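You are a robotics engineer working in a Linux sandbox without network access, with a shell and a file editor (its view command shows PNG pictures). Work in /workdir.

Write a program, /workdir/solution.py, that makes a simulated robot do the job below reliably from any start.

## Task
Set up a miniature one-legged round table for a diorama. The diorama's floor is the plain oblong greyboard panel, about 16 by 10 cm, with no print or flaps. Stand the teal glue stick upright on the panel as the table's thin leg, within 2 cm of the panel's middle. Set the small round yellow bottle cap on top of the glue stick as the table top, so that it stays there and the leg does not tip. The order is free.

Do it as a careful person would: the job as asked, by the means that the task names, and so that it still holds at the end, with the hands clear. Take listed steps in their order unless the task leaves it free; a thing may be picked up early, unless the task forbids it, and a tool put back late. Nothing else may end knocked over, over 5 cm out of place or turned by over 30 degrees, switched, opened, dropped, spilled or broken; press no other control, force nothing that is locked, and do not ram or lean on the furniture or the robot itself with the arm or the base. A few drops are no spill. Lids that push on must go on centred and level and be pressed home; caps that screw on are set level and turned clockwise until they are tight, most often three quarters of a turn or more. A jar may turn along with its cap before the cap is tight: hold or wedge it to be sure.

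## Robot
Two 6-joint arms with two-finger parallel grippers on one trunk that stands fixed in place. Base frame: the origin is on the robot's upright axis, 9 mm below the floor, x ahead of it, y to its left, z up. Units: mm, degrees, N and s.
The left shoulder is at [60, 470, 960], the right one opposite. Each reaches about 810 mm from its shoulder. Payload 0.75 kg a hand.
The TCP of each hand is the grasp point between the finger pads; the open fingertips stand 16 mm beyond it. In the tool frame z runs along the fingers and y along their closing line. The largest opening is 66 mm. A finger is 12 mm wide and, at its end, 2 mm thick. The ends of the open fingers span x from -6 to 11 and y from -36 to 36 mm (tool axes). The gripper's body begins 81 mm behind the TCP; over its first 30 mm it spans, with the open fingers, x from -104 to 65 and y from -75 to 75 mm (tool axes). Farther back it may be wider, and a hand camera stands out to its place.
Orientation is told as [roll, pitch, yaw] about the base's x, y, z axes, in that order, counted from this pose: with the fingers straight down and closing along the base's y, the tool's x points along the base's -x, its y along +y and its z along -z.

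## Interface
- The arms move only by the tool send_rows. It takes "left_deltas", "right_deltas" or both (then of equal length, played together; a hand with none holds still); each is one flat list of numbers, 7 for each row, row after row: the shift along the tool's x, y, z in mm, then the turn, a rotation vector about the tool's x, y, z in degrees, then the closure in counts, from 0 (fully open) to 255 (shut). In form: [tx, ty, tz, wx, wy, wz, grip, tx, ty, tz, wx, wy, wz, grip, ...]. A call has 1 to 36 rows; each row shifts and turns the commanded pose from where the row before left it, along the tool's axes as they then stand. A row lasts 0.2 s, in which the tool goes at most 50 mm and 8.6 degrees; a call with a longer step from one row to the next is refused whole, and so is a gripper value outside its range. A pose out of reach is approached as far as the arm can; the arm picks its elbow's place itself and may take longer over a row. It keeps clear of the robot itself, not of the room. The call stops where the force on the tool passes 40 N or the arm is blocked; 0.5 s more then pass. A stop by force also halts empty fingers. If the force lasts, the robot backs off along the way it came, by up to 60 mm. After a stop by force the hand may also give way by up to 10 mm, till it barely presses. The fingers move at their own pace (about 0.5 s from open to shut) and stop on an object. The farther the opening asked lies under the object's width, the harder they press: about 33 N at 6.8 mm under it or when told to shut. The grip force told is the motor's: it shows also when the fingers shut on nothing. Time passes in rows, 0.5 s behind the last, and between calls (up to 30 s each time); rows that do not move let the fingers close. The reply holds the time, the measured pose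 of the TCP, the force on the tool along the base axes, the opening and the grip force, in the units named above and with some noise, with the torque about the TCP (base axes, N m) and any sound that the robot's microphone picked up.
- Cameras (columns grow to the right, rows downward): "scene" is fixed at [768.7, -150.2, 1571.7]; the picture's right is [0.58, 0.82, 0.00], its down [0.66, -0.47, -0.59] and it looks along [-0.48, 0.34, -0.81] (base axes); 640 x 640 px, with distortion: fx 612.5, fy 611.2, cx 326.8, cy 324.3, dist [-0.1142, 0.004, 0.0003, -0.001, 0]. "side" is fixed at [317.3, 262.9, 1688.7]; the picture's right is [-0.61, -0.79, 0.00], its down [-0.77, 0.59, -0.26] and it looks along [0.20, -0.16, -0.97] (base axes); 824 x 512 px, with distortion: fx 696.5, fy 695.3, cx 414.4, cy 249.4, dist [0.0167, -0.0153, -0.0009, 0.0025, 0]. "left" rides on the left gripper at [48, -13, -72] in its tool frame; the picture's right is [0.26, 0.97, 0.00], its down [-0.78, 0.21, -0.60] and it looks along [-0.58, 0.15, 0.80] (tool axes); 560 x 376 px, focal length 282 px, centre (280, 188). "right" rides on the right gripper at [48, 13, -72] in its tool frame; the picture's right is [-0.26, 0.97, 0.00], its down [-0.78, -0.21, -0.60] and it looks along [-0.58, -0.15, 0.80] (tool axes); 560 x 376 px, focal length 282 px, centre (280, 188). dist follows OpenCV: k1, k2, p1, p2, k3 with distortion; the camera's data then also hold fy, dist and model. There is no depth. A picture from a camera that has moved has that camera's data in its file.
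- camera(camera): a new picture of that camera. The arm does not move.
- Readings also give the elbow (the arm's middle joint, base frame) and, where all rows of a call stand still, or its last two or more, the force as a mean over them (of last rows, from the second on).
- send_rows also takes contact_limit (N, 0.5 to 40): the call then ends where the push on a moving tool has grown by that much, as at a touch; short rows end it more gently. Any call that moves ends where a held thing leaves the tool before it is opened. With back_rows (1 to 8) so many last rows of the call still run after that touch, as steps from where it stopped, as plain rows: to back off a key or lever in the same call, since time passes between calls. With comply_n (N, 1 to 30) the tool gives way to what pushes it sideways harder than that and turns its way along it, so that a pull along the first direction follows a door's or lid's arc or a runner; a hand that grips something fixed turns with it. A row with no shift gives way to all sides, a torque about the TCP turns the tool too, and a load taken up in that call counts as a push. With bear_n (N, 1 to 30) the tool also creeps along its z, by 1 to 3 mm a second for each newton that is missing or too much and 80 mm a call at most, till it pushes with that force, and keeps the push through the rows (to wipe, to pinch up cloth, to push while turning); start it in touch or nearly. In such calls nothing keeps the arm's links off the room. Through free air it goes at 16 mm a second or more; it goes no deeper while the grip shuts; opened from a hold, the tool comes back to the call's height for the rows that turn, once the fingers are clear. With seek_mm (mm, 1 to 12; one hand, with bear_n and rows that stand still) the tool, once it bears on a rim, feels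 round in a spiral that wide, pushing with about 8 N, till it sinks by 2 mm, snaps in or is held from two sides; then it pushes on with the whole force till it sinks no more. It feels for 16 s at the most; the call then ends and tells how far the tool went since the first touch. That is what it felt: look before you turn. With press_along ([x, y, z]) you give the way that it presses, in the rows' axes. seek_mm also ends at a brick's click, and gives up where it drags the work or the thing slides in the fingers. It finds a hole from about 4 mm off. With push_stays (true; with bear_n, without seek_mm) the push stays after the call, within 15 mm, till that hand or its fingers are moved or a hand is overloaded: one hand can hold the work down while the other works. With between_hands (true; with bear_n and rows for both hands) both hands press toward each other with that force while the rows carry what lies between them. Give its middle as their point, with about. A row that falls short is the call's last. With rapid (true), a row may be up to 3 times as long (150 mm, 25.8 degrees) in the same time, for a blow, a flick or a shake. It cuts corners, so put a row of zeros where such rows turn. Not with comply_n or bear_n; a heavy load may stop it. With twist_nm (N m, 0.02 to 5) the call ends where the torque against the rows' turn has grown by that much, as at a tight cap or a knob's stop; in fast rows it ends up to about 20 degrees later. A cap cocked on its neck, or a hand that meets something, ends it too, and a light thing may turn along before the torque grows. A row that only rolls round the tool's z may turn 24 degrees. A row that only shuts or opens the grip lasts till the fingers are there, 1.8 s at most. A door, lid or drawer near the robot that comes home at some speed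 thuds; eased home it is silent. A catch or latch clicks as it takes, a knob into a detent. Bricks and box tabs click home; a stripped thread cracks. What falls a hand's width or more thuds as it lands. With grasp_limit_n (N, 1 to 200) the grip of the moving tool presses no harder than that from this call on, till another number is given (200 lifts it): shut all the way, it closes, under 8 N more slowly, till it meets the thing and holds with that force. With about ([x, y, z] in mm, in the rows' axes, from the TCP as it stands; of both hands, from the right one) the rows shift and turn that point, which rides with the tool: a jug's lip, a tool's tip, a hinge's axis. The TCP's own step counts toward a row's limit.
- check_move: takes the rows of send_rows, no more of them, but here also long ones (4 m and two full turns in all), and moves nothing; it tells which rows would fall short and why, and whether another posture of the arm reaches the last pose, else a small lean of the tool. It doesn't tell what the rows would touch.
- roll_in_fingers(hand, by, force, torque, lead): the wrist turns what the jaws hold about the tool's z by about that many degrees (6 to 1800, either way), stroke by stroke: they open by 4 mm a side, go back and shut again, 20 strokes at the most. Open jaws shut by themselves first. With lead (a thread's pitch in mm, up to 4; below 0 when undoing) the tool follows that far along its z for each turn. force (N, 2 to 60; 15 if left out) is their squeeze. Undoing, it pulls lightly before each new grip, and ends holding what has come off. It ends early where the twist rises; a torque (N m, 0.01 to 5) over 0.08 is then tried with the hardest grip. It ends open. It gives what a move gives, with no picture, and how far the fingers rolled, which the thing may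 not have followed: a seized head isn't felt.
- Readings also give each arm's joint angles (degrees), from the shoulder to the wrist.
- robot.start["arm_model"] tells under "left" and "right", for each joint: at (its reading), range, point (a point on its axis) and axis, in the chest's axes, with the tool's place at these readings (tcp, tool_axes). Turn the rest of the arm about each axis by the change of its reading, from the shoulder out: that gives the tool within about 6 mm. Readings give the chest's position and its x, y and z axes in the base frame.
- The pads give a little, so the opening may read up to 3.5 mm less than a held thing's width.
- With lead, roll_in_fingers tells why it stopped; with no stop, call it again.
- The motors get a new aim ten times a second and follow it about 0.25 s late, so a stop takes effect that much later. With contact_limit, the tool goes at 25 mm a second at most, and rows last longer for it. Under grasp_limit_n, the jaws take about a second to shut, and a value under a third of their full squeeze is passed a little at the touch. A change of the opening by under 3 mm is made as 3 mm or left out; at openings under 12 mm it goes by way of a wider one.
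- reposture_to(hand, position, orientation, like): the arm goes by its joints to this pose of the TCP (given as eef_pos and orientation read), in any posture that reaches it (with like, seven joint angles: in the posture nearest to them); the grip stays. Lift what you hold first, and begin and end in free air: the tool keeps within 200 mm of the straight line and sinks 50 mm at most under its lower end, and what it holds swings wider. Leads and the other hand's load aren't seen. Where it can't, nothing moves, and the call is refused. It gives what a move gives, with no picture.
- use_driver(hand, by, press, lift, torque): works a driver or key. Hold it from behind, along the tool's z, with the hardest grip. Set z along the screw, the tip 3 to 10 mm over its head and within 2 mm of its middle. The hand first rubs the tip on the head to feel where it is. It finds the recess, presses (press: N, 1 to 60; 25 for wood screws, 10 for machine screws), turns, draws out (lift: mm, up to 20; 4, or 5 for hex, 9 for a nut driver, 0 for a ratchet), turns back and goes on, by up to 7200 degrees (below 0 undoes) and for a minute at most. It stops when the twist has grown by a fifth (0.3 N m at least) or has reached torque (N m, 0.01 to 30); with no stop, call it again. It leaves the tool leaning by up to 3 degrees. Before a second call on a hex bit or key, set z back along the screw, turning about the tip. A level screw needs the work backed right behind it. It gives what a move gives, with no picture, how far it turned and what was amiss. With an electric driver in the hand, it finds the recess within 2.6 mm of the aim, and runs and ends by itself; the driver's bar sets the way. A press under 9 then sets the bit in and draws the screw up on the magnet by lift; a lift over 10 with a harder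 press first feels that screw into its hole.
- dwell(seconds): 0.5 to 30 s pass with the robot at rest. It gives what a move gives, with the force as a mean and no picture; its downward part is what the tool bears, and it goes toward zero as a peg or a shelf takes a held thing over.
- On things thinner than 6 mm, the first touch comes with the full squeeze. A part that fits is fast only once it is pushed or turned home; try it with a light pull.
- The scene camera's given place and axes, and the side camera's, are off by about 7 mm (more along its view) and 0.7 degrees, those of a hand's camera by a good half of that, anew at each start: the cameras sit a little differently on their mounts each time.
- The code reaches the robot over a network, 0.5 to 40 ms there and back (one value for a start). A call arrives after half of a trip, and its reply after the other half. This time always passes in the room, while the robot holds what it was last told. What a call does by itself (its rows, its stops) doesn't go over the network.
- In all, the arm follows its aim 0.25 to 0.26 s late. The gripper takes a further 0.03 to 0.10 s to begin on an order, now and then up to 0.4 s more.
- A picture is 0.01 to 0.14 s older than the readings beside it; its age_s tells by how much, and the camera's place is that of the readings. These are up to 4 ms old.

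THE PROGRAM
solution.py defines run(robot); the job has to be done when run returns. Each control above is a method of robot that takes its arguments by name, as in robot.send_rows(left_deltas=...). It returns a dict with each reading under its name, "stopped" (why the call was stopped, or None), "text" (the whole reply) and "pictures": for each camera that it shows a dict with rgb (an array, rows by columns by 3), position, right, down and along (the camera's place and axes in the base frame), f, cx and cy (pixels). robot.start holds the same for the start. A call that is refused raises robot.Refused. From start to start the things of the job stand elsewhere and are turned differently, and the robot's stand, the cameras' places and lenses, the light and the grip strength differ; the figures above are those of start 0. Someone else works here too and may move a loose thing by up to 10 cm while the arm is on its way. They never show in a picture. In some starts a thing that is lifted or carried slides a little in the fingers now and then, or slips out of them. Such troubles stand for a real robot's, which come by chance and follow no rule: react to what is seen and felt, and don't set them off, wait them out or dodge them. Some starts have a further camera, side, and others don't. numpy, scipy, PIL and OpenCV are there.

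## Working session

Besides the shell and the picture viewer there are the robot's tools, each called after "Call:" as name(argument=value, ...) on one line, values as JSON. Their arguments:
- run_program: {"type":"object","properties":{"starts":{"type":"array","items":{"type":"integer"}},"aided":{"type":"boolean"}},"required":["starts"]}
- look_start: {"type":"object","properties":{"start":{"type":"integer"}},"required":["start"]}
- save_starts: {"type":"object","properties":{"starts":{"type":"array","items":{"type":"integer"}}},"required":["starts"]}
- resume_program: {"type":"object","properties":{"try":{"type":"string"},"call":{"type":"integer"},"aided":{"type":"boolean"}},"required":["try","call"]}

Start 0 reads:
clock: 0.0
left_eef_pos: [353.4, 337.8, 1066.6]
left_orientation: [0.4, 0.5, 0.0]
left_ft_force: [0.6, -0.4, 0.4]
left_ft_torque: [0.0, 0.01, 0.0]
left_finger_gap: 65.9
left_grip_force: 0.1
left_joint angles: [24.3, -6.7, 0.0, 96.5, -0.1, 90.9, 24.2]
left_elbow: [81.9, 460.0, 1265.0]
right_eef_pos: [289.5, 7.4, 1045.3]
right_orientation: [-0.9, 0.5, 0.1]
right_ft_force: [1.8, 2.4, 1.5]
right_ft_torque: [-0.06, 0.04, -0.01]
right_finger_gap: 65.9
right_grip_force: 0.0
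right_joint angles: [64.3, 47.0, 0.0, 18.6, 0.1, 115.4, 64.1]
right_elbow: [173.1, -236.0, 1121.1]
chest position: [-0.0, 0.1, 960.0]
chest axes: [[1.0, 0.0, 0.0], [0.0, 1.0, 0.0], [0.0, 0.0, 1.0]]
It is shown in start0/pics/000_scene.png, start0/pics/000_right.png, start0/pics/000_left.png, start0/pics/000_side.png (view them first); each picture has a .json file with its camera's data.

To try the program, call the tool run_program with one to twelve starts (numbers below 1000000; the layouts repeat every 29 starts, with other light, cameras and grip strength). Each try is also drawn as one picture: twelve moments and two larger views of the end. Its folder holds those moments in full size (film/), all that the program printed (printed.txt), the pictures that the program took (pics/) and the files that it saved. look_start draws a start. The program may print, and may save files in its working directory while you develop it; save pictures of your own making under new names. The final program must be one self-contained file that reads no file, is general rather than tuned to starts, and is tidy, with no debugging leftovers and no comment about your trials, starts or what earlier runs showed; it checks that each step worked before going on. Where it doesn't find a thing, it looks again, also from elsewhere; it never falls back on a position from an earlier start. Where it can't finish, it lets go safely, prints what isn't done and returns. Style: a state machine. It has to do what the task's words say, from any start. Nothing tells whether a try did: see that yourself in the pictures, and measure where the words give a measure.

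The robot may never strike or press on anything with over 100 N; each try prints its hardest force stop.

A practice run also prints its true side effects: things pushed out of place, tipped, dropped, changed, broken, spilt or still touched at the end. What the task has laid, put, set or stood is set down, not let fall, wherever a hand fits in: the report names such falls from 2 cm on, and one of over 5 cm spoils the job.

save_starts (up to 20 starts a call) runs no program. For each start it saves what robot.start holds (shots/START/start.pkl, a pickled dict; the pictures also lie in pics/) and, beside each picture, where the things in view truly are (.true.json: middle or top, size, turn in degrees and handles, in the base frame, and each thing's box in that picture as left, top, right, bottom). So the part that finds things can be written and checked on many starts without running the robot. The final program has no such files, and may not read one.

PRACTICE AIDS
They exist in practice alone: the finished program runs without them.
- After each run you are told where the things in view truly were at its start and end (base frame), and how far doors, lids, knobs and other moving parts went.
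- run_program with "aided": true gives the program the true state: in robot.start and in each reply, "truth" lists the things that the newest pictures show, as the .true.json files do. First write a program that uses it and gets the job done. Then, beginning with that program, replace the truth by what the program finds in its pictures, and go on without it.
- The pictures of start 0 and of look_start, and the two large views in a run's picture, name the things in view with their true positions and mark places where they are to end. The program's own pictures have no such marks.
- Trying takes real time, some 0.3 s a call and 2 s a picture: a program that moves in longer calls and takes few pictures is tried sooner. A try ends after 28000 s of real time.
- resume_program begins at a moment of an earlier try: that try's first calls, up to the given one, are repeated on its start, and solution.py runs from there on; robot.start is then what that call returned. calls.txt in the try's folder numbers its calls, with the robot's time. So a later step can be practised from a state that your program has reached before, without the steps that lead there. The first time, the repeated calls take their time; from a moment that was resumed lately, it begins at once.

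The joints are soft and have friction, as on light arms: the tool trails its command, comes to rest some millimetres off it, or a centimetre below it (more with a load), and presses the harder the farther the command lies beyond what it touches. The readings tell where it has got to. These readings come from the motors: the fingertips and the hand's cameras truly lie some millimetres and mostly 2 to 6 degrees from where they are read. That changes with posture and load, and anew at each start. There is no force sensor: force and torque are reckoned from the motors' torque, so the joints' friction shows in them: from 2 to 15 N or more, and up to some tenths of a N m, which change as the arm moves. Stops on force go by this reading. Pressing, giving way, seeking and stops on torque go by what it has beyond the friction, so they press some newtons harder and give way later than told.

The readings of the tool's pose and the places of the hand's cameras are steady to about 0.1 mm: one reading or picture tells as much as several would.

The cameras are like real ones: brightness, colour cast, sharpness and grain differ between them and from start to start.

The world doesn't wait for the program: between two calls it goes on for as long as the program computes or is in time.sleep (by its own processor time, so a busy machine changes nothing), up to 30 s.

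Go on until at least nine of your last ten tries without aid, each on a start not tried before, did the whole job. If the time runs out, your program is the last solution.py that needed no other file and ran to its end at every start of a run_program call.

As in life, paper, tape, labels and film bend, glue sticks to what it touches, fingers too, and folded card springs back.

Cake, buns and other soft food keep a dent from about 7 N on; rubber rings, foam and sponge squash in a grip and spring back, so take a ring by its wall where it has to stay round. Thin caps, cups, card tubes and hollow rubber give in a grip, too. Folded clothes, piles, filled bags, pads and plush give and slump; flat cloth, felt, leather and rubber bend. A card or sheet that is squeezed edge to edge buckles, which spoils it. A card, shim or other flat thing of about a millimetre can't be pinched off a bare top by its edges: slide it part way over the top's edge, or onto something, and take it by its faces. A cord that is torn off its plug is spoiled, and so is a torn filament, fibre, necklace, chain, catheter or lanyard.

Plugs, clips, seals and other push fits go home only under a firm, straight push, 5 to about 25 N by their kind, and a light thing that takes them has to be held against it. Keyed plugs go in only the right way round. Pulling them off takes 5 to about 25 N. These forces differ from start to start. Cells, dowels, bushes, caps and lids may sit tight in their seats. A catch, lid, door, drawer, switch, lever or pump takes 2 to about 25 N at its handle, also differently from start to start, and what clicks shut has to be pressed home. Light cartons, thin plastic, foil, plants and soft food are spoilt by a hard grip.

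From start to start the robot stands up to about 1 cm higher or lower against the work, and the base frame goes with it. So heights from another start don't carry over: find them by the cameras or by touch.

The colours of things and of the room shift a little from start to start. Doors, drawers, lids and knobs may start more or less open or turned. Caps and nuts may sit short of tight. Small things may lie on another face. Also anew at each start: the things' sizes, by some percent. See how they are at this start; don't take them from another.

```bash
cd /workdir; ls -laR . | head -50; for f in start0/pics/*.json; do echo $f; cat $f; echo; done; nproc; python3 -c "import cv2, scipy, numpy; print(cv2.__version__, scipy.__version__, numpy.__version__)"
```

```text
.:
total 16
drwxr-xr-x  4 agent agent 4096 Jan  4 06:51 .
drwxr-xr-x 22 root  root  4096 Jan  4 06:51 ..
drwxr-xr-x  2 agent agent 4096 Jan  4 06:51 pics
drwxr-xr-x  3 agent agent 4096 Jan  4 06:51 start0

./pics:
total 8
drwxr-xr-x 2 agent agent 4096 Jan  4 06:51 .
drwxr-xr-x 4 agent agent 4096 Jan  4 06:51 ..

./start0:
total 12
drwxr-xr-x 3 agent agent 4096 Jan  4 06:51 .
drwxr-xr-x 4 agent agent 4096 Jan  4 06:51 ..
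drwxr-xr-x 2 agent agent 4096 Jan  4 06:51 pics

./start0/pics:
total 1616
drwxr-xr-x 2 agent agent   4096 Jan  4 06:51 .
drwxr-xr-x 3 agent agent   4096 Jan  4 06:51 ..
-rw-r--r-- 1 agent agent    196 Jan  1  1970 000_left.json
-rw-r--r-- 1 agent agent 311671 Jan  1  1970 000_left.png
-rw-r--r-- 1 agent agent    197 Jan  1  1970 000_right.json
-rw-r--r-- 1 agent agent 233676 Jan  1  1970 000_right.png
-rw-r--r-- 1 agent agent    273 Jan  1  1970 000_scene.json
-rw-r--r-- 1 agent agent 492224 Jan  1  1970 000_scene.png
-rw-r--r-- 1 agent agent    274 Jan  1  1970 000_side.json
-rw-r--r-- 1 agent agent 577895 Jan  1  1970 000_side.png
start0/pics/000_left.json
{"position": [305.2, 325.0, 1140.4], "right": [-0.2563, 0.9665, 0.0082], "down": [0.7812, 0.2021, 0.5906], "along": [0.5692, 0.1578, -0.8069], "f": 282.3, "cx": 280.0, "cy": 188.0, "age_s": 0.039}
start0/pics/000_right.json
{"position": [241.8, 19.7, 1117.2], "right": [0.2527, 0.9674, -0.0173], "down": [0.7815, -0.1935, 0.5931], "along": [0.5705, -0.1634, -0.8049], "f": 282.3, "cx": 280.0, "cy": 188.0, "age_s": 0.038}
start0/pics/000_scene.json
{"position": [768.7, -150.2, 1571.7], "right": [0.5763, 0.8172, 0.0], "down": [0.6612, -0.4663, -0.5877], "along": [-0.4803, 0.3387, -0.8091], "f": 612.5, "cx": 326.8, "cy": 324.3, "fy": 611.2, "dist": [-0.1142, 0.004, 0.0003, -0.001, 0], "model": "radial", "age_s": 0.044}
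start0/pics/000_side.json
{"position": [317.3, 262.9, 1688.7], "right": [-0.6072, -0.7946, 0.0], "down": [-0.7682, 0.587, -0.2554], "along": [0.203, -0.1551, -0.9668], "f": 696.5, "cx": 414.4, "cy": 249.4, "fy": 695.3, "dist": [0.0167, -0.0153, -0.0009, 0.0025, 0], "model": "radial", "age_s": 0.038}
2
4.12.0 1.16.1 2.3.5
```

View /workdir/start0/pics/000_scene.png

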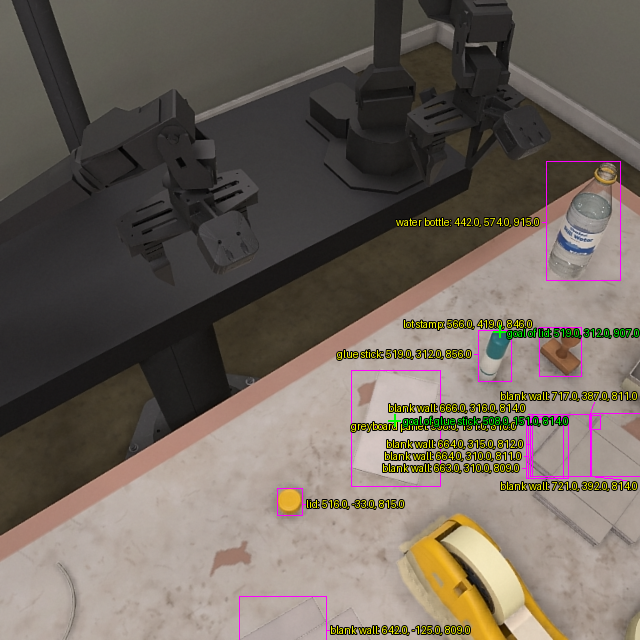

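View /workdir/start0/pics/000_right.png

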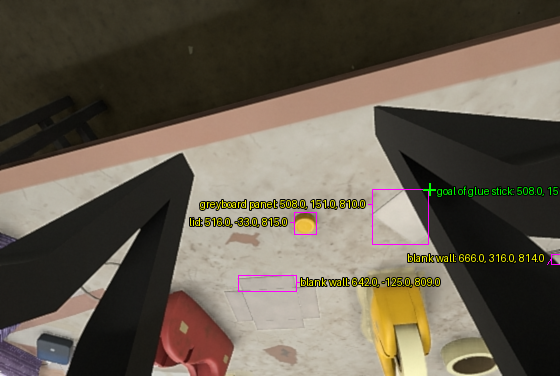

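View /workdir/start0/pics/000_left.png

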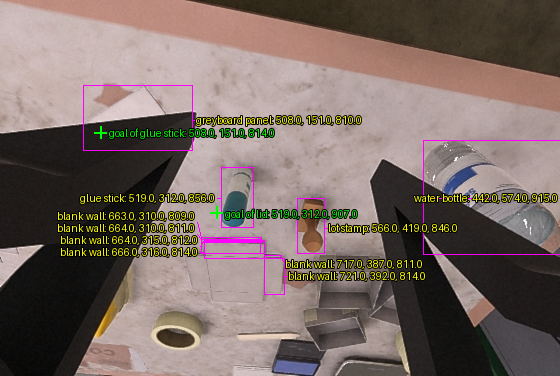

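View /workdir/start0/pics/000_side.png

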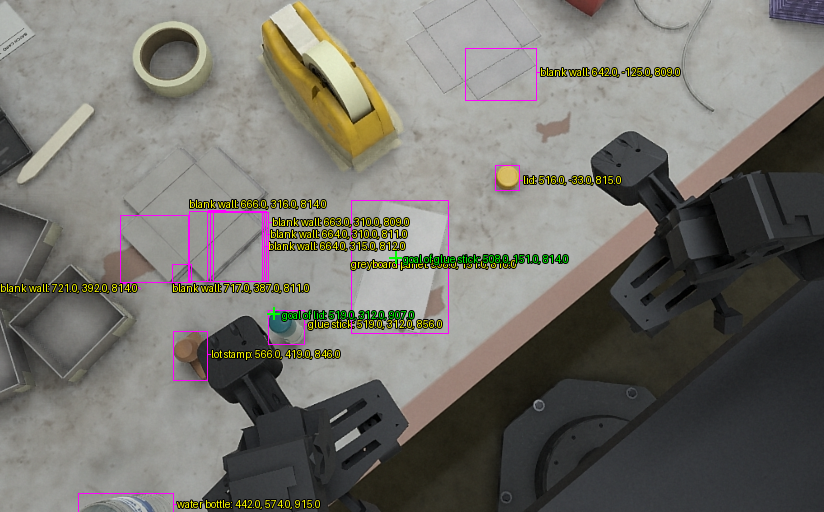

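Call:
save_starts(starts=[0,1,2,3,4,5,6,7,8,9,10,11,12,13,14,15,16,17,18,19])

```text
shots/0: start.pkl, pics/000_scene.true.json, pics/000_right.true.json, pics/000_left.true.json, pics/000_side.true.json
shots/1: start.pkl, pics/000_scene.true.json, pics/000_right.true.json, pics/000_left.true.json, pics/000_side.true.json
shots/2: start.pkl, pics/000_scene.true.json, pics/000_right.true.json, pics/000_left.true.json, pics/000_side.true.json
shots/3: start.pkl, pics/000_scene.true.json, pics/000_right.true.json, pics/000_left.true.json, pics/000_side.true.json
shots/4: start.pkl, pics/000_scene.true.json, pics/000_right.true.json, pics/000_left.true.json, pics/000_side.true.json
shots/5: start.pkl, pics/000_scene.true.json, pics/000_right.true.json, pics/000_left.true.json, pics/000_side.true.json
shots/6: start.pkl, pics/000_scene.true.json, pics/000_right.true.json, pics/000_left.true.json, pics/000_side.true.json
shots/7: start.pkl, pics/000_scene.true.json, pics/000_right.true.json, pics/000_left.true.json, pics/000_side.true.json
shots/8: start.pkl, pics/000_scene.true.json, pics/000_right.true.json, pics/000_left.true.json, pics/000_side.true.json
shots/9: start.pkl, pics/000_scene.true.json, pics/000_right.true.json, pics/000_left.true.json, pics/000_side.true.json
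shots/10: start.pkl, pics/000_scene.true.json, pics/000_right.true.json, pics/000_left.true.json, pics/000_side.true.json
shots/11: start.pkl, pics/000_scene.true.json, pics/000_right.true.json, pics/000_left.true.json, pics/000_side.true.json
shots/12: start.pkl, pics/000_scene.true.json, pics/000_right.true.json, pics/000_left.true.json, pics/000_side.true.json
shots/13: start.pkl, pics/000_scene.true.json, pics/000_right.true.json, pics/000_left.true.json, pics/000_side.true.json
shots/14: start.pkl, pics/000_scene.true.json, pics/000_right.true.json, pics/000_left.true.json, pics/000_side.true.json
shots/15: start.pkl, pics/000_scene.true.json, pics/000_right.true.json, pics/000_left.true.json, pics/000_side.true.json
shots/16: start.pkl, pics/000_scene.true.json, pics/000_right.true.json, pics/000_left.true.json, pics/000_side.true.json
shots/17: start.pkl, pics/000_scene.true.json, pics/000_right.true.json, pics/000_left.true.json, pics/000_side.true.json
shots/18: start.pkl, pics/000_scene.true.json, pics/000_right.true.json, pics/000_left.true.json, pics/000_side.true.json
shots/19: start.pkl, pics/000_scene.true.json, pics/000_right.true.json, pics/000_left.true.json, pics/000_side.true.json
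```

```bash
cd /workdir; ls; ls shots shots/0 shots/0/pics; cat shots/0/pics/*scene*.true.json
```

```text
pics
shots
start0
shots:
0
1
10
11
12
13
14
15
16
17
18
19
2
3
4
5
6
7
8
9

shots/0:
pics
start.pkl

shots/0/pics:
000_left.json
000_left.png
000_left.true.json
000_right.json
000_right.png
000_right.true.json
000_scene.json
000_scene.png
000_scene.true.json
000_side.json
000_side.png
000_side.true.json
{"time_s": 0.0, "things": [{"name": "glue stick", "centre": [519.0, 312.0, 856.0], "size": [27.0, 26.0, 95.0], "yaw": -166.0, "tilt": 0, "foot_top_z": [809.0, 904.0], "box": [478, 330, 511, 381]}, {"name": "greyboard panel", "centre": [508.0, 151.0, 810.0], "size": [160.0, 90.0, 2.0], "yaw": 129.0, "tilt": 0, "foot_top_z": [809.0, 811.0], "box": [351, 370, 440, 486]}, {"name": "lid", "centre": [516.0, -33.0, 815.0], "size": [32.0, 32.0, 13.0], "yaw": 91.0, "tilt": 0, "foot_top_z": [809.0, 822.0], "box": [277, 488, 302, 515]}, {"name": "water bottle", "centre": [442.0, 574.0, 915.0], "size": [64.0, 64.0, 213.0], "yaw": 19.0, "tilt": 0, "foot_top_z": [809.0, 1022.0], "box": [546, 161, 620, 280]}, {"name": "lot stamp", "centre": [566.0, 419.0, 846.0], "size": [56.0, 29.0, 75.0], "yaw": -179.0, "tilt": 0, "foot_top_z": [809.0, 884.0], "box": [539, 327, 581, 376]}, {"name": "blank wall", "centre": [666.0, 316.0, 814.0], "handles": [[656.0, 315.0, 814.0]], "moves": "turns", "axis": [-0.15, 0.99, 0.0], "pivot": [682.0, 319.0, 815.0], "now": 0.0, "shut_open": [0.0, 90.0], "box": [532, 414, 591, 476]}, {"name": "blank wall", "centre": [664.0, 315.0, 812.0], "handles": [[655.0, 314.0, 812.0]], "moves": "turns", "axis": [-0.14, 0.99, 0.0], "pivot": [681.0, 317.0, 813.0], "now": 0.0, "shut_open": [0.0, 90.0], "box": [530, 418, 568, 476]}, {"name": "blank wall", "centre": [664.0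, 310.0, 811.0], "handles": [[654.0, 308.0, 811.0]], "moves": "turns", "axis": [-0.18, 0.98, 0.0], "pivot": [681.0, 313.0, 812.0], "now": 0.0, "shut_open": [0.0, 90.0], "box": [528, 416, 568, 478]}, {"name": "blank wall", "centre": [663.0, 310.0, 809.0], "handles": [[653.0, 308.0, 809.0]], "moves": "turns", "axis": [-0.16, 0.99, 0.0], "pivot": [680.0, 312.0, 810.0], "now": 0.0, "shut_open": [0.0, 90.0], "box": [526, 419, 563, 478]}, {"name": "blank wall", "centre": [642.0, -125.0, 809.0], "handles": [[632.0, -124.0, 809.0]], "moves": "turns", "axis": [0.08, 1.0, 0.0], "pivot": [659.0, -126.0, 810.0], "now": 0.0, "shut_open": [0.0, 90.0], "box": [239, 596, 326, 664]}, {"name": "blank wall", "centre": [717.0, 387.0, 811.0], "handles": [[715.0, 397.0, 811.0]], "moves": "turns", "axis": [0.98, 0.18, 0.0], "pivot": [720.0, 370.0, 812.0], "now": -0.0, "shut_open": [0.0, 90.0], "box": [589, 415, 600, 429]}, {"name": "blank wall", "centre": [721.0, 392.0, 814.0], "handles": [[719.0, 401.0, 814.0]], "moves": "turns", "axis": [0.99, 0.15, 0.0], "pivot": [723.0, 375.0, 815.0], "now": -0.0, "shut_open": [0.0, 90.0], "box": [590, 413, 663, 476]}]}
```

Call:
save_starts(starts=[20,21,22,23,24,25,26,27,28,29,30,31,32,33,34,35,36,37,38,39])

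```text
shots/20: start.pkl, pics/000_scene.true.json, pics/000_right.true.json, pics/000_left.true.json, pics/000_side.true.json
shots/21: start.pkl, pics/000_scene.true.json, pics/000_right.true.json, pics/000_left.true.json, pics/000_side.true.json
shots/22: start.pkl, pics/000_scene.true.json, pics/000_right.true.json, pics/000_left.true.json, pics/000_side.true.json
shots/23: start.pkl, pics/000_scene.true.json, pics/000_right.true.json, pics/000_left.true.json, pics/000_side.true.json
shots/24: start.pkl, pics/000_scene.true.json, pics/000_right.true.json, pics/000_left.true.json, pics/000_side.true.json
shots/25: start.pkl, pics/000_scene.true.json, pics/000_right.true.json, pics/000_left.true.json, pics/000_side.true.json
shots/26: start.pkl, pics/000_scene.true.json, pics/000_right.true.json, pics/000_left.true.json, pics/000_side.true.json
shots/27: start.pkl, pics/000_scene.true.json, pics/000_right.true.json, pics/000_left.true.json, pics/000_side.true.json
shots/28: start.pkl, pics/000_scene.true.json, pics/000_right.true.json, pics/000_left.true.json, pics/000_side.true.json
shots/29: start.pkl, pics/000_scene.true.json, pics/000_right.true.json, pics/000_left.true.json, pics/000_side.true.json
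shots/30: start.pkl, pics/000_scene.true.json, pics/000_right.true.json, pics/000_left.true.json, pics/000_side.true.json
shots/31: start.pkl, pics/000_scene.true.json, pics/000_right.true.json, pics/000_left.true.json, pics/000_side.true.json
shots/32: start.pkl, pics/000_scene.true.json, pics/000_right.true.json, pics/000_left.true.json, pics/000_side.true.json
shots/33: start.pkl, pics/000_scene.true.json, pics/000_right.true.json, pics/000_left.true.json, pics/000_side.true.json
shots/34: start.pkl, pics/000_scene.true.json, pics/000_right.true.json, pics/000_left.true.json, pics/000_side.true.json
shots/35: start.pkl, pics/000_scene.true.json, pics/000_right.true.json, pics/000_left.true.json, pics/000_side.true.json
shots/36: start.pkl, pics/000_scene.true.json, pics/000_right.true.json, pics/000_left.true.json, pics/000_side.true.json
shots/37: start.pkl, pics/000_scene.true.json, pics/000_right.true.json, pics/000_left.true.json, pics/000_side.true.json
shots/38: start.pkl, pics/000_scene.true.json, pics/000_right.true.json, pics/000_left.true.json, pics/000_side.true.json
shots/39: start.pkl, pics/000_scene.true.json, pics/000_right.true.json, pics/000_left.true.json, pics/000_side.true.json
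```

```bash
cd /workdir; mkdir -p dev; cat > dev/tr.py <<'E'
import json,glob,pickle,numpy as np
def truth(s):
    T={}
    for f in sorted(glob.glob(f'/workdir/shots/{s}/pics/*.true.json')):
        for t in json.load(open(f))['things']:
            if 'size' in t: T.setdefault(t['name'],t)
    return T
def start(s): return pickle.load(open(f'/workdir/shots/{s}/start.pkl','rb'))
if __name__=='__main__':
    for s in range(40):
        T=truth(s); S=start(s)
        print(s, list(S['pictures']), S['left_eef_pos'],S['right_eef_pos'], S['pictures']['scene']['position'],S['pictures']['scene']['rgb'].shape)
        for n in ['glue stick','greyboard panel','lid']:
            t=T.get(n)
            print('    ',n, t and (t['centre'],t['size'],t['yaw'],t['tilt'],t['foot_top_z']))
        print('     ',[n for n in T if n not in ['glue stick','greyboard panel','lid']])
E
python3 dev/tr.py; python3 -c "
import pickle
S=pickle.load(open('/workdir/shots/0/start.pkl','rb'))
for k,v in S.items():
    if k!='pictures': print(k,v)
for k,v in S['pictures'].items(): print(k,{a:b for a,b in v.items() if a!='rgb'})
"
```

```text
0 ['scene', 'right', 'left', 'side'] [353.4, 337.8, 1066.6] [289.5, 7.4, 1045.3] [ 768.7 -150.2 1571.7] (640, 640, 3)
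     glue stick ([519.0, 312.0, 856.0], [27.0, 26.0, 95.0], -166.0, 0, [809.0, 904.0])
     greyboard panel ([508.0, 151.0, 810.0], [160.0, 90.0, 2.0], 129.0, 0, [809.0, 811.0])
     lid ([516.0, -33.0, 815.0], [32.0, 32.0, 13.0], 91.0, 0, [809.0, 822.0])
      ['water bottle', 'lot stamp']
1 ['scene', 'right', 'left', 'side'] [436.2, 329.9, 1021.3] [334.6, -115.0, 999.9] [ 734.2  634.4 1353.8] (640, 640, 3)
     glue stick ([433.0, 195.0, 842.0], [26.0, 25.0, 94.0], 51.0, 0, [795.0, 889.0])
     greyboard panel ([482.0, 45.0, 796.0], [160.0, 90.0, 2.0], -104.0, 0, [795.0, 797.0])
     lid ([367.0, -168.0, 801.0], [32.0, 32.0, 13.0], 85.0, 0, [795.0, 808.0])
      ['water bottle', 'lot stamp', 'greyboard blank']
2 ['scene', 'right', 'left', 'side'] [272.1, 101.8, 1059.0] [371.1, -192.9, 1012.6] [ 438.2 -528.3 1592.2] (640, 640, 3)
     glue stick ([473.0, 64.0, 853.0], [26.0, 25.0, 95.0], -87.0, 0, [806.0, 901.0])
     greyboard panel ([485.0, -80.0, 807.0], [160.0, 90.0, 2.0], 47.0, 0, [806.0, 808.0])
     lid ([554.0, -273.0, 812.0], [32.0, 32.0, 13.0], 84.0, 0, [806.0, 819.0])
      ['greyboard blank']
3 ['scene', 'right', 'left', 'side'] [347.1, 694.3, 1055.4] [312.8, -166.4, 1078.7] [1182.5  -59.  1505.8] (640, 640, 3)
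     glue stick ([610.0, 80.0, 846.0], [24.0, 24.0, 92.0], -67.0, 0, [800.0, 891.0])
     greyboard panel ([429.0, -76.0, 801.0], [160.0, 90.0, 2.0], 58.0, 0, [800.0, 802.0])
     lid ([535.0, -267.0, 806.0], [32.0, 32.0, 13.0], 89.0, 0, [800.0, 813.0])
      []
4 ['scene', 'right', 'left', 'side'] [329.8, 128.7, 1035.2] [328.9, -131.8, 1036.8] [ 684.8 -553.8 1387.3] (640, 640, 3)
     glue stick ([426.0, 151.0, 815.0], [25.0, 24.0, 96.0], 63.0, 90, [803.0, 827.0])
     greyboard panel ([551.0, 79.0, 804.0], [160.0, 90.0, 2.0], 78.0, 0, [803.0, 805.0])
     lid ([502.0, -196.0, 810.0], [32.0, 32.0, 13.0], 93.0, 0, [803.0, 816.0])
      ['lot stamp', 'water bottle', 'greyboard blank']
5 ['scene', 'right', 'left', 'side'] [323.9, 143.3, 1061.0] [377.5, -179.3, 981.5] [1033.7  109.8 1355.2] (640, 640, 3)
     glue stick ([436.0, 98.0, 820.0], [24.0, 23.0, 98.0], 60.0, 90, [809.0, 832.0])
     greyboard panel ([569.0, 17.0, 810.0], [160.0, 90.0, 2.0], 50.0, 0, [809.0, 811.0])
     lid ([402.0, -197.0, 815.0], [32.0, 32.0, 13.0], 86.0, 0, [809.0, 822.0])
      ['lot stamp', 'water bottle', 'greyboard blank', 'tape dispenser']
6 ['scene', 'right', 'left', 'side'] [374.3, 319.5, 1097.3] [353.0, -24.5, 1001.4] [ 831.3 -152.6 1479.3] (640, 640, 3)
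     glue stick ([389.0, 298.0, 846.0], [25.0, 24.0, 90.0], -80.0, 0, [801.0, 891.0])
     greyboard panel ([504.0, 157.0, 802.0], [160.0, 90.0, 2.0], 147.0, 0, [801.0, 803.0])
     lid ([504.0, -56.0, 808.0], [32.0, 32.0, 13.0], 89.0, 0, [801.0, 814.0])
      ['water bottle', 'lot stamp', 'greyboard blank']
7 ['scene', 'right', 'left', 'side'] [355.8, 220.0, 1050.7] [336.8, -107.5, 1028.0] [ 846.4  375.8 1442.4] (640, 640, 3)
     glue stick ([546.0, 243.0, 811.0], [26.0, 25.0, 101.0], -99.0, 90, [798.0, 823.0])
     greyboard panel ([462.0, 70.0, 799.0], [160.0, 90.0, 2.0], 178.0, 0, [798.0, 800.0])
     lid ([569.0, -48.0, 805.0], [32.0, 32.0, 13.0], 92.0, 0, [798.0, 811.0])
      ['water bottle', 'lot stamp']
8 ['scene', 'right', 'left', 'side'] [288.4, 33.4, 1041.8] [347.3, -304.3, 1059.8] [ 817.5   93.6 1542.3] (640, 640, 3)
     glue stick ([503.0, 80.0, 817.0], [23.0, 23.0, 92.0], 119.0, 90, [806.0, 829.0])
     greyboard panel ([447.0, -178.0, 807.0], [160.0, 90.0, 2.0], -155.0, 0, [806.0, 808.0])
     lid ([473.0, -326.0, 812.0], [32.0, 32.0, 13.0], 83.0, 0, [806.0, 819.0])
      ['water bottle', 'lot stamp', 'long lilac cover']
9 ['scene', 'right', 'left', 'side'] [295.6, 748.7, 1062.7] [284.3, -56.0, 1045.3] [1286.6  818.6 1686.8] (640, 640, 3)
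     glue stick ([483.0, 226.0, 810.0], [25.0, 25.0, 103.0], -177.0, 90, [797.0, 822.0])
     greyboard panel ([437.0, 56.0, 798.0], [160.0, 90.0, 2.0], -21.0, 0, [797.0, 799.0])
     lid ([518.0, -107.0, 804.0], [32.0, 32.0, 13.0], 85.0, 0, [797.0, 810.0])
      ['water bottle']
10 ['scene', 'right', 'left', 'side'] [345.4, 236.4, 1093.5] [345.0, -77.6, 966.4] [1088.1  114.3 1714.9] (640, 640, 3)
     glue stick ([522.0, 229.0, 804.0], [24.0, 24.0, 104.0], -135.0, 90, [792.0, 816.0])
     greyboard panel ([428.0, 183.0, 793.0], [160.0, 90.0, 2.0], 2.0, 0, [792.0, 794.0])
     lid ([495.0, 0.0, 799.0], [32.0, 32.0, 13.0], 86.0, 0, [792.0, 805.0])
      ['water bottle', 'greyboard blank', 'lot stamp', 'tape dispenser']
11 ['scene', 'right', 'left', 'side'] [378.8, 309.3, 1082.4] [339.5, -101.2, 1016.5] [1038.7  188.4 1385.6] (640, 640, 3)
     glue stick ([459.0, 221.0, 857.0], [26.0, 25.0, 97.0], -7.0, 0, [809.0, 906.0])
     greyboard panel ([523.0, 22.0, 810.0], [160.0, 90.0, 2.0], 178.0, 0, [809.0, 811.0])
     lid ([566.0, -95.0, 815.0], [32.0, 32.0, 13.0], 88.0, 0, [809.0, 822.0])
      ['lot stamp', 'water bottle']
12 ['scene', 'right', 'left', 'side'] [276.1, 223.0, 1132.9] [351.6, -36.4, 1019.6] [ 792.4 -249.  1524.6] (640, 640, 3)
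     glue stick ([537.0, 331.0, 859.0], [26.0, 25.0, 101.0], -35.0, 0, [809.0, 909.0])
     greyboard panel ([452.0, 168.0, 810.0], [160.0, 90.0, 2.0], 45.0, 0, [809.0, 811.0])
     lid ([514.0, -48.0, 815.0], [32.0, 32.0, 13.0], 87.0, 0, [809.0, 822.0])
      ['greyboard blank']
13 ['scene', 'right', 'left', 'side'] [312.6, 278.3, 1090.6] [287.4, -40.9, 1059.7] [ 708.3  689.8 1391.9] (640, 640, 3)
     glue stick ([614.0, 320.0, 843.0], [26.0, 25.0, 92.0], -69.0, 0, [797.0, 889.0])
     greyboard panel ([513.0, 116.0, 798.0], [160.0, 90.0, 2.0], -153.0, 0, [797.0, 799.0])
     lid ([569.0, -19.0, 804.0], [32.0, 32.0, 13.0], 93.0, 0, [797.0, 810.0])
      ['water bottle', 'lot stamp']
14 ['scene', 'right', 'left', 'side'] [314.0, 276.6, 1089.4] [289.1, 14.9, 1008.5] [ 940.  -508.1 1656. ] (640, 640, 3)
     glue stick ([445.0, 305.0, 853.0], [25.0, 24.0, 92.0], -148.0, 0, [807.0, 899.0])
     greyboard panel ([452.0, 167.0, 808.0], [160.0, 90.0, 2.0], -113.0, 0, [807.0, 809.0])
     lid ([543.0, -21.0, 813.0], [32.0, 32.0, 13.0], 93.0, 0, [807.0, 820.0])
      ['lot stamp']
15 ['scene', 'right', 'left', 'side'] [341.0, 404.7, 1105.7] [354.2, -10.0, 1006.8] [  -4.5  344.1 1570.4] (640, 640, 3)
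     glue stick ([416.0, 327.0, 849.0], [25.0, 24.0, 95.0], 46.0, 0, [801.0, 896.0])
     greyboard panel ([480.0, 197.0, 802.0], [160.0, 90.0, 2.0], -19.0, 0, [801.0, 803.0])
     lid ([518.0, -1.0, 808.0], [32.0, 32.0, 13.0], 97.0, 0, [801.0, 814.0])
      ['water bottle', 'lot stamp', 'greyboard blank']
16 ['scene', 'right', 'left', 'side'] [295.8, 195.4, 1105.8] [275.0, -92.2, 1053.5] [ 909.1  -17.5 1551.8] (640, 640, 3)
     glue stick ([512.0, 201.0, 843.0], [27.0, 26.0, 101.0], 30.0, 0, [792.0, 893.0])
     greyboard panel ([569.0, 1.0, 793.0], [160.0, 90.0, 2.0], 63.0, 0, [792.0, 794.0])
     lid ([569.0, -177.0, 799.0], [32.0, 32.0, 13.0], 96.0, 0, [792.0, 805.0])
      ['lot stamp']
17 ['scene', 'right', 'left', 'side'] [406.1, 320.7, 1033.1] [347.0, -70.1, 1027.3] [ 738.9  432.7 1566.2] (640, 640, 3)
     glue stick ([580.0, 198.0, 845.0], [27.0, 26.0, 101.0], -108.0, 0, [795.0, 896.0])
     greyboard panel ([544.0, 79.0, 796.0], [160.0, 90.0, 2.0], 91.0, 0, [795.0, 797.0])
     lid ([576.0, -54.0, 801.0], [32.0, 32.0, 13.0], 93.0, 0, [795.0, 808.0])
      ['lot stamp', 'water bottle', 'greyboard blank']
18 ['scene', 'right', 'left', 'side'] [340.6, 700.9, 1010.8] [269.7, -107.4, 1078.9] [ 908.3 -174.4 1669. ] (640, 640, 3)
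     glue stick ([526.0, 61.0, 839.0], [27.0, 26.0, 91.0], 117.0, 0, [793.0, 884.0])
     greyboard panel ([567.0, -76.0, 794.0], [160.0, 90.0, 2.0], 164.0, 0, [793.0, 795.0])
     lid ([554.0, -175.0, 800.0], [32.0, 32.0, 13.0], 84.0, 0, [793.0, 806.0])
      ['water bottle']
19 ['scene', 'right', 'left', 'side'] [310.7, 171.4, 1109.9] [324.2, -141.9, 996.9] [1128.2 -310.2 1662. ] (640, 640, 3)
     glue stick ([446.0, 154.0, 839.0], [24.0, 24.0, 91.0], -73.0, 0, [793.0, 885.0])
     greyboard panel ([494.0, 44.0, 794.0], [160.0, 90.0, 2.0], 107.0, 0, [793.0, 795.0])
     lid ([369.0, -190.0, 800.0], [32.0, 32.0, 13.0], 92.0, 0, [793.0, 806.0])
      ['lot stamp', 'water bottle', 'greyboard blank']
20 ['scene', 'right', 'left', 'side'] [344.9, 236.3, 1076.6] [330.7, -126.7, 997.5] [ 967.2 -368.6 1778.4] (640, 640, 3)
     glue stick ([467.0, 250.0, 815.0], [24.0, 23.0, 102.0], 85.0, 90, [804.0, 827.0])
     greyboard panel ([495.0, 76.0, 805.0], [160.0, 90.0, 2.0], 113.0, 0, [804.0, 806.0])
     lid ([449.0, -144.0, 810.0], [32.0, 32.0, 13.0], 95.0, 0, [804.0, 817.0])
      ['lot stamp', 'water bottle', 'greyboard blank', 'tape dispenser']
21 ['scene', 'right', 'left', 'side'] [353.7, 10.4, 1005.3] [342.9, -349.6, 1077.4] [ -24.  -391.5 1488.7] (640, 640, 3)
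     glue stick ([525.0, -64.0, 850.0], [25.0, 24.0, 90.0], -127.0, 0, [805.0, 895.0])
     greyboard panel ([522.0, -172.0, 806.0], [160.0, 90.0, 2.0], 94.0, 0, [805.0, 807.0])
     lid ([454.0, -336.0, 812.0], [32.0, 32.0, 13.0], 85.0, 0, [805.0, 818.0])
      ['lot stamp', 'water bottle', 'long lilac cover']
22 ['scene', 'right', 'left', 'side'] [345.4, 236.3, 1061.9] [286.1, -50.5, 1081.6] [ 650.2 -416.1 1494.6] (640, 640, 3)
     glue stick ([415.0, 234.0, 857.0], [26.0, 25.0, 95.0], 85.0, 0, [809.0, 904.0])
     greyboard panel ([487.0, 131.0, 810.0], [160.0, 90.0, 2.0], -156.0, 0, [809.0, 811.0])
     lid ([393.0, -93.0, 816.0], [32.0, 32.0, 13.0], 93.0, 0, [809.0, 822.0])
      ['lot stamp', 'water bottle']
23 ['scene', 'right', 'left', 'side'] [331.6, 122.4, 983.6] [361.7, -210.3, 1051.1] [ 861.1  -77.  1403.7] (640, 640, 3)
     glue stick ([353.0, 88.0, 821.0], [25.0, 24.0, 100.0], 9.0, 90, [809.0, 833.0])
     greyboard panel ([442.0, 8.0, 810.0], [160.0, 90.0, 2.0], 88.0, 0, [809.0, 811.0])
     lid ([366.0, -138.0, 816.0], [32.0, 32.0, 13.0], 93.0, 0, [809.0, 822.0])
      ['lot stamp', 'tape dispenser', 'greyboard blank']
24 ['scene', 'right', 'left', 'side'] [332.1, 124.3, 1054.2] [338.3, -104.3, 1003.0] [ 604.9  490.7 1528.6] (640, 640, 3)
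     glue stick ([460.0, 218.0, 847.0], [26.0, 25.0, 92.0], 84.0, 0, [801.0, 892.0])
     greyboard panel ([509.0, -127.0, 802.0], [160.0, 90.0, 2.0], 5.0, 0, [801.0, 803.0])
     lid ([505.0, -216.0, 807.0], [32.0, 32.0, 13.0], 86.0, 0, [801.0, 814.0])
      ['water bottle', 'lot stamp', 'greyboard blank']
25 ['scene', 'right', 'left', 'side'] [365.4, 666.8, 1000.2] [355.3, -221.0, 1066.7] [1406.5 -373.6 1620.6] (640, 640, 3)
     glue stick ([589.0, 19.0, 813.0], [24.0, 23.0, 97.0], 74.0, 90, [801.0, 824.0])
     greyboard panel ([497.0, -71.0, 802.0], [160.0, 90.0, 2.0], 175.0, 0, [801.0, 803.0])
     lid ([566.0, -241.0, 807.0], [32.0, 32.0, 13.0], 87.0, 0, [801.0, 814.0])
      ['water bottle']
26 ['scene', 'right', 'left', 'side'] [357.5, 217.7, 1000.1] [322.1, -148.0, 1057.3] [ 662.   329.1 1549.3] (640, 640, 3)
     glue stick ([470.0, 190.0, 807.0], [24.0, 23.0, 105.0], -100.0, 90, [795.0, 818.0])
     greyboard panel ([450.0, 68.0, 796.0], [160.0, 90.0, 2.0], 80.0, 0, [795.0, 797.0])
     lid ([490.0, -199.0, 801.0], [32.0, 32.0, 13.0], 89.0, 0, [795.0, 808.0])
      ['lot stamp', 'water bottle']
27 ['scene', 'right', 'left', 'side'] [381.5, 241.6, 1042.0] [322.9, -144.8, 1007.2] [ 656.3 -355.3 1572.1] (640, 640, 3)
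     glue stick ([462.0, 163.0, 848.0], [24.0, 24.0, 94.0], 3.0, 0, [801.0, 895.0])
     greyboard panel ([547.0, -16.0, 802.0], [160.0, 90.0, 2.0], 125.0, 0, [801.0, 803.0])
     lid ([511.0, -157.0, 807.0], [32.0, 32.0, 13.0], 86.0, 0, [801.0, 814.0])
      ['water bottle', 'lot stamp', 'greyboard blank']
28 ['scene', 'right', 'left', 'side'] [332.1, 123.4, 1026.5] [358.9, -215.2, 1047.1] [ 645.8 -444.4 1524.9] (640, 640, 3)
     glue stick ([556.0, 43.0, 821.0], [23.0, 23.0, 95.0], 141.0, 90, [809.0, 832.0])
     greyboard panel ([411.0, -26.0, 810.0], [160.0, 90.0, 2.0], 50.0, 0, [809.0, 811.0])
     lid ([510.0, -237.0, 816.0], [32.0, 32.0, 13.0], 85.0, 0, [809.0, 822.0])
      ['lot stamp', 'greyboard blank', 'tape dispenser', 'water bottle']
29 ['scene', 'right', 'left', 'side'] [309.8, 318.5, 1125.6] [289.6, 1.4, 1014.0] [ 693.   633.3 1411.2] (640, 640, 3)
     glue stick ([519.0, 312.0, 856.0], [27.0, 26.0, 95.0], -166.0, 0, [809.0, 904.0])
     greyboard panel ([508.0, 151.0, 810.0], [160.0, 90.0, 2.0], 129.0, 0, [809.0, 811.0])
     lid ([516.0, -33.0, 815.0], [32.0, 32.0, 13.0], 91.0, 0, [809.0, 822.0])
      ['water bottle', 'lot stamp']
30 ['scene', 'right', 'left', 'side'] [294.1, 198.6, 1097.8] [283.0, -63.5, 1066.7] [ 994.1 -447.3 1725.1] (640, 640, 3)
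     glue stick ([433.0, 195.0, 842.0], [26.0, 25.0, 94.0], 51.0, 0, [795.0, 889.0])
     greyboard panel ([482.0, 45.0, 796.0], [160.0, 90.0, 2.0], -104.0, 0, [795.0, 797.0])
     lid ([367.0, -168.0, 801.0], [32.0, 32.0, 13.0], 85.0, 0, [795.0, 808.0])
      ['lot stamp', 'water bottle']
31 ['scene', 'right', 'left', 'side'] [339.1, 103.7, 1012.8] [318.4, -155.3, 1058.4] [ 272.  -720.3 1370.5] (640, 640, 3)
     glue stick ([473.0, 64.0, 853.0], [26.0, 25.0, 95.0], -87.0, 0, [806.0, 901.0])
     greyboard panel ([485.0, -80.0, 807.0], [160.0, 90.0, 2.0], 47.0, 0, [806.0, 808.0])
     lid ([554.0, -273.0, 812.0], [32.0, 32.0, 13.0], 84.0, 0, [806.0, 819.0])
      ['lot stamp', 'water bottle']
32 ['scene', 'right', 'left', 'side'] [346.5, 693.9, 1035.3] [266.8, -114.0, 1083.7] [1249.9  108.  1457.6] (640, 640, 3)
     glue stick ([610.0, 80.0, 846.0], [24.0, 24.0, 92.0], -67.0, 0, [800.0, 891.0])
     greyboard panel ([429.0, -76.0, 801.0], [160.0, 90.0, 2.0], 58.0, 0, [800.0, 802.0])
     lid ([535.0, -267.0, 806.0], [32.0, 32.0, 13.0], 89.0, 0, [800.0, 813.0])
      []
33 ['scene', 'right', 'left', 'side'] [328.8, 132.2, 1045.9] [316.7, -159.0, 1068.6] [ 589.8 -475.  1513.8] (640, 640, 3)
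     glue stick ([426.0, 151.0, 815.0], [25.0, 24.0, 96.0], 63.0, 90, [803.0, 827.0])
     greyboard panel ([551.0, 79.0, 804.0], [160.0, 90.0, 2.0], 78.0, 0, [803.0, 805.0])
     lid ([502.0, -196.0, 810.0], [32.0, 32.0, 13.0], 93.0, 0, [803.0, 816.0])
      ['lot stamp', 'water bottle']
34 ['scene', 'right', 'left', 'side'] [267.6, 112.2, 1075.6] [312.3, -167.5, 1072.0] [ 937.2  332.7 1337.3] (640, 640, 3)
     glue stick ([436.0, 98.0, 820.0], [24.0, 23.0, 98.0], 60.0, 90, [809.0, 832.0])
     greyboard panel ([569.0, 17.0, 810.0], [160.0, 90.0, 2.0], 50.0, 0, [809.0, 811.0])
     lid ([402.0, -197.0, 815.0], [32.0, 32.0, 13.0], 86.0, 0, [809.0, 822.0])
      ['lot stamp', 'water bottle']
35 ['scene', 'right', 'left', 'side'] [346.2, 300.0, 1054.1] [289.2, 10.7, 1001.2] [ 738.5 -409.5 1356.5] (640, 640, 3)
     glue stick ([389.0, 298.0, 846.0], [25.0, 24.0, 90.0], -80.0, 0, [801.0, 891.0])
     greyboard panel ([504.0, 157.0, 802.0], [160.0, 90.0, 2.0], 147.0, 0, [801.0, 803.0])
     lid ([504.0, -56.0, 808.0], [32.0, 32.0, 13.0], 89.0, 0, [801.0, 814.0])
      ['water bottle', 'lot stamp']
36 ['scene', 'right', 'left', 'side'] [311.3, 169.7, 1049.7] [281.5, -67.9, 1049.6] [ 791.4 -373.5 1353.7] (640, 640, 3)
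     glue stick ([546.0, 243.0, 811.0], [26.0, 25.0, 101.0], -99.0, 90, [798.0, 823.0])
     greyboard panel ([462.0, 69.0, 799.0], [160.0, 90.0, 2.0], 178.0, 0, [798.0, 800.0])
     lid ([569.0, -48.0, 805.0], [32.0, 32.0, 13.0], 92.0, 0, [798.0, 811.0])
      ['lot stamp']
37 ['scene', 'right', 'left', 'side'] [384.5, 629.7, 968.0] [362.8, -303.2, 1067.8] [-147.4 -313.6 1600.7] (640, 640, 3)
     glue stick ([503.0, 80.0, 817.0], [23.0, 23.0, 92.0], 119.0, 90, [806.0, 829.0])
     greyboard panel ([447.0, -178.0, 807.0], [160.0, 90.0, 2.0], -155.0, 0, [806.0, 808.0])
     lid ([473.0, -326.0, 812.0], [32.0, 32.0, 13.0], 83.0, 0, [806.0, 819.0])
      ['water bottle', 'long lilac cover']
38 ['scene', 'right', 'left', 'side'] [364.7, 204.3, 1005.8] [346.4, -71.5, 992.7] [ 383.5  711.8 1317.8] (640, 640, 3)
     glue stick ([483.0, 226.0, 810.0], [25.0, 25.0, 103.0], -177.0, 90, [797.0, 822.0])
     greyboard panel ([437.0, 56.0, 798.0], [160.0, 90.0, 2.0], -21.0, 0, [797.0, 799.0])
     lid ([518.0, -107.0, 804.0], [32.0, 32.0, 13.0], 85.0, 0, [797.0, 810.0])
      ['water bottle', 'lot stamp', 'greyboard blank']
39 ['scene', 'right', 'left', 'side'] [427.4, 423.2, 1019.2] [353.4, -10.0, 964.6] [ 862.8  261.6 1495.1] (640, 640, 3)
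     glue stick ([522.0, 229.0, 804.0], [24.0, 24.0, 104.0], -135.0, 90, [792.0, 816.0])
     greyboard panel ([428.0, 183.0, 793.0], [160.0, 90.0, 2.0], 2.0, 0, [792.0, 794.0])
     lid ([495.0, 0.0, 799.0], [32.0, 32.0, 13.0], 86.0, 0, [792.0, 805.0])
      ['water bottle', 'lot stamp', 'greyboard blank', 'grey card tray']
stopped None
text clock: 0.0
left_eef_pos: [353.4, 337.8, 1066.6]
left_orientation: [0.4, 0.5, 0.0]
left_ft_force: [0.6, -0.4, 0.4]
left_ft_torque: [0.0, 0.01, 0.0]
left_finger_gap: 65.9
left_grip_force: 0.1
left_joint angles: [24.3, -6.7, 0.0, 96.5, -0.1, 90.9, 24.2]
left_elbow: [81.9, 460.0, 1265.0]
right_eef_pos: [289.5, 7.4, 1045.3]
right_orientation: [-0.9, 0.5, 0.1]
right_ft_force: [1.8, 2.4, 1.5]
right_ft_torque: [-0.06, 0.04, -0.01]
right_finger_gap: 65.9
right_grip_force: 0.0
right_joint angles: [64.3, 47.0, 0.0, 18.6, 0.1, 115.4, 64.1]
right_elbow: [173.1, -236.0, 1121.1]
chest position: [-0.0, 0.1, 960.0]
chest axes: [[1.0, 0.0, 0.0], [0.0, 1.0, 0.0], [0.0, 0.0, 1.0]]
clock 0.0
left_eef_pos [353.4, 337.8, 1066.6]
left_orientation [0.4, 0.5, 0.0]
left_ft_force [0.6, -0.4, 0.4]
left_ft_torque [0.0, 0.01, 0.0]
left_finger_gap 65.9
left_grip_force 0.1
left_joint angles [24.3, -6.7, 0.0, 96.5, -0.1, 90.9, 24.2]
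left_elbow [81.9, 460.0, 1265.0]
right_eef_pos [289.5, 7.4, 1045.3]
right_orientation [-0.9, 0.5, 0.1]
right_ft_force [1.8, 2.4, 1.5]
right_ft_torque [-0.06, 0.04, -0.01]
right_finger_gap 65.9
right_grip_force 0.0
right_joint angles [64.3, 47.0, 0.0, 18.6, 0.1, 115.4, 64.1]
right_elbow [173.1, -236.0, 1121.1]
chest position [-0.0, 0.1, 960.0]
chest axes [[1.0, 0.0, 0.0], [0.0, 1.0, 0.0], [0.0, 0.0, 1.0]]
arm_model {'left': {'at': [24.28, -6.72, 0.01, 96.47, -0.09, 90.91, 24.2], 'range': [[-175.0, 175.0], [-104.0, 70.0], [0.0, 0.0], [2.0, 178.0], [-175.0, 175.0], [-105.0, 126.0], [-175.0, 175.0]], 'point': [[60.0, 470.0, -48.0], [60.0, 470.0, 0.0], [60.0, 470.0, 0.0], [81.9, 460.1, 304.9], [264.2, 377.9, 305.8], [355.4, 336.7, 306.2], [354.3, 337.4, 201.5]], 'axis': [[0.0, 0.0, -1.0], [0.4113, 0.9115, 0.0], [0.0, 0.0, 0.0], [0.4113, 0.9115, 0.0], [-0.9115, 0.4113, -0.0043], [0.4113, 0.9115, 0.0015], [0.01, -0.0062, 0.9999]], 'slides': [False, False, False, False, False, False, False], 'tcp': [353.5, 338.0, 106.5], 'tool_axes': [[-1.0, 0.0006, 0.0092], [0.0007, 1.0, 0.0062], [-0.0092, 0.0062, -0.9999]]}, 'right': {'at': [64.27, 47.0, 0.0, 18.6, 0.09, 115.43, 64.12], 'range': [[-175.0, 175.0], [-104.0, 70.0], [0.0, 0.0], [2.0, 178.0], [-175.0, 175.0], [-105.0, 126.0], [-175.0, 175.0]], 'point': [[60.0, -470.0, -48.1], [60.0, -470.0, 0.0], [60.0, -470.0, 0.0], [172.9, -235.8, 161.0], [252.0, -71.7, 243.7], [291.5, 10.3, 285.0], [290.6, 8.7, 180.2]], 'axis': [[0.0, 0.0, 1.0], [-0.9008, 0.4342, 0.0], [0.0, 0.0, 0.0], [-0.9008, 0.4342, 0.0], [0.3954, 0.8204, 0.4131], [-0.9011, 0.4336, 0.0014], [-0.009, -0.0156, -0.9998]], 'slides': [False, False, False, False, False, False, False], 'tcp': [289.8, 7.2, 85.3], 'tool_axes': [[-1.0, -0.0023, 0.0083], [-0.0024, 0.9999, -0.0156], [-0.0082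, -0.0156, -0.9998]]}}
scene {'position': array([ 768.7, -150.2, 1571.7]), 'right': array([0.5763, 0.8172, 0.    ]), 'down': array([ 0.6612, -0.4663, -0.5877]), 'along': array([-0.4803,  0.3387, -0.8091]), 'f': 612.5, 'cx': 326.8, 'cy': 324.3, 'fy': 611.2, 'dist': array([-0.1142,  0.004 ,  0.0003, -0.001 ,  0.    ]), 'model': 'radial', 'age_s': 0.044}
right {'position': array([ 241.8,   19.7, 1117.2]), 'right': array([ 0.2527,  0.9674, -0.0173]), 'down': array([ 0.7815, -0.1935,  0.5931]), 'along': array([ 0.5705, -0.1634, -0.8049]), 'f': 282.3, 'cx': 280.0, 'cy': 188.0, 'age_s': 0.038}
left {'position': array([ 305.2,  325. , 1140.4]), 'right': array([-0.2563,  0.9665,  0.0082]), 'down': array([0.7812, 0.2021, 0.5906]), 'along': array([ 0.5692,  0.1578, -0.8069]), 'f': 282.3, 'cx': 280.0, 'cy': 188.0, 'age_s': 0.039}
side {'position': array([ 317.3,  262.9, 1688.7]), 'right': array([-0.6072, -0.7946,  0.    ]), 'down': array([-0.7682,  0.587 , -0.2554]), 'along': array([ 0.203 , -0.1551, -0.9668]), 'f': 696.5, 'cx': 414.4, 'cy': 249.4, 'fy': 695.3, 'dist': array([ 0.0167, -0.0153, -0.0009,  0.0025,  0.    ]), 'model': 'radial', 'age_s': 0.038}
```

```bash
cd /workdir; cat > dev/mont.py <<'E'
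import sys,cv2,numpy as np
def mont(ims,cols,w,h=None,labels=None):
    h=h or w
    rows=(len(ims)+cols-1)//cols
    M=np.zeros((rows*h,cols*w,3),np.uint8)
    for i,im in enumerate(ims):
        s=min(w/im.shape[1],h/im.shape[0])
        r=cv2.resize(im,None,fx=s,fy=s,interpolation=cv2.INTER_AREA if s<1 else cv2.INTER_CUBIC)[:h,:w]
        if labels: cv2.putText(r,str(labels[i]),(3,14),0,0.5,(0,0,255),1)
        M[i//cols*h:i//cols*h+r.shape[0],i%cols*w:i%cols*w+r.shape[1]]=r
    return M
if __name__=='__main__':
    out,cols,w,h=sys.argv[1],*map(int,sys.argv[2:5])
    fs=sys.argv[5:]
    cv2.imwrite(out,mont([cv2.imread(f) for f in fs],cols,w,h,['/'.join(f.split('/')[-3:]).replace('/pics','') for f in fs]))
E
mkdir -p v; python3 dev/mont.py v/a.png 3 640 640 shots/{1,3,4,5,7,9}/pics/000_scene.png; python3 dev/mont.py v/b.png 3 640 400 shots/{1,3,4,5,7,9,10,23,24}/pics/000_side.png;  python3 dev/mont.py v/c.png 3 560 376 shots/{1,4,5,7,8,10,23,26,28}/pics/000_left.png
```

```text
(no output)
```

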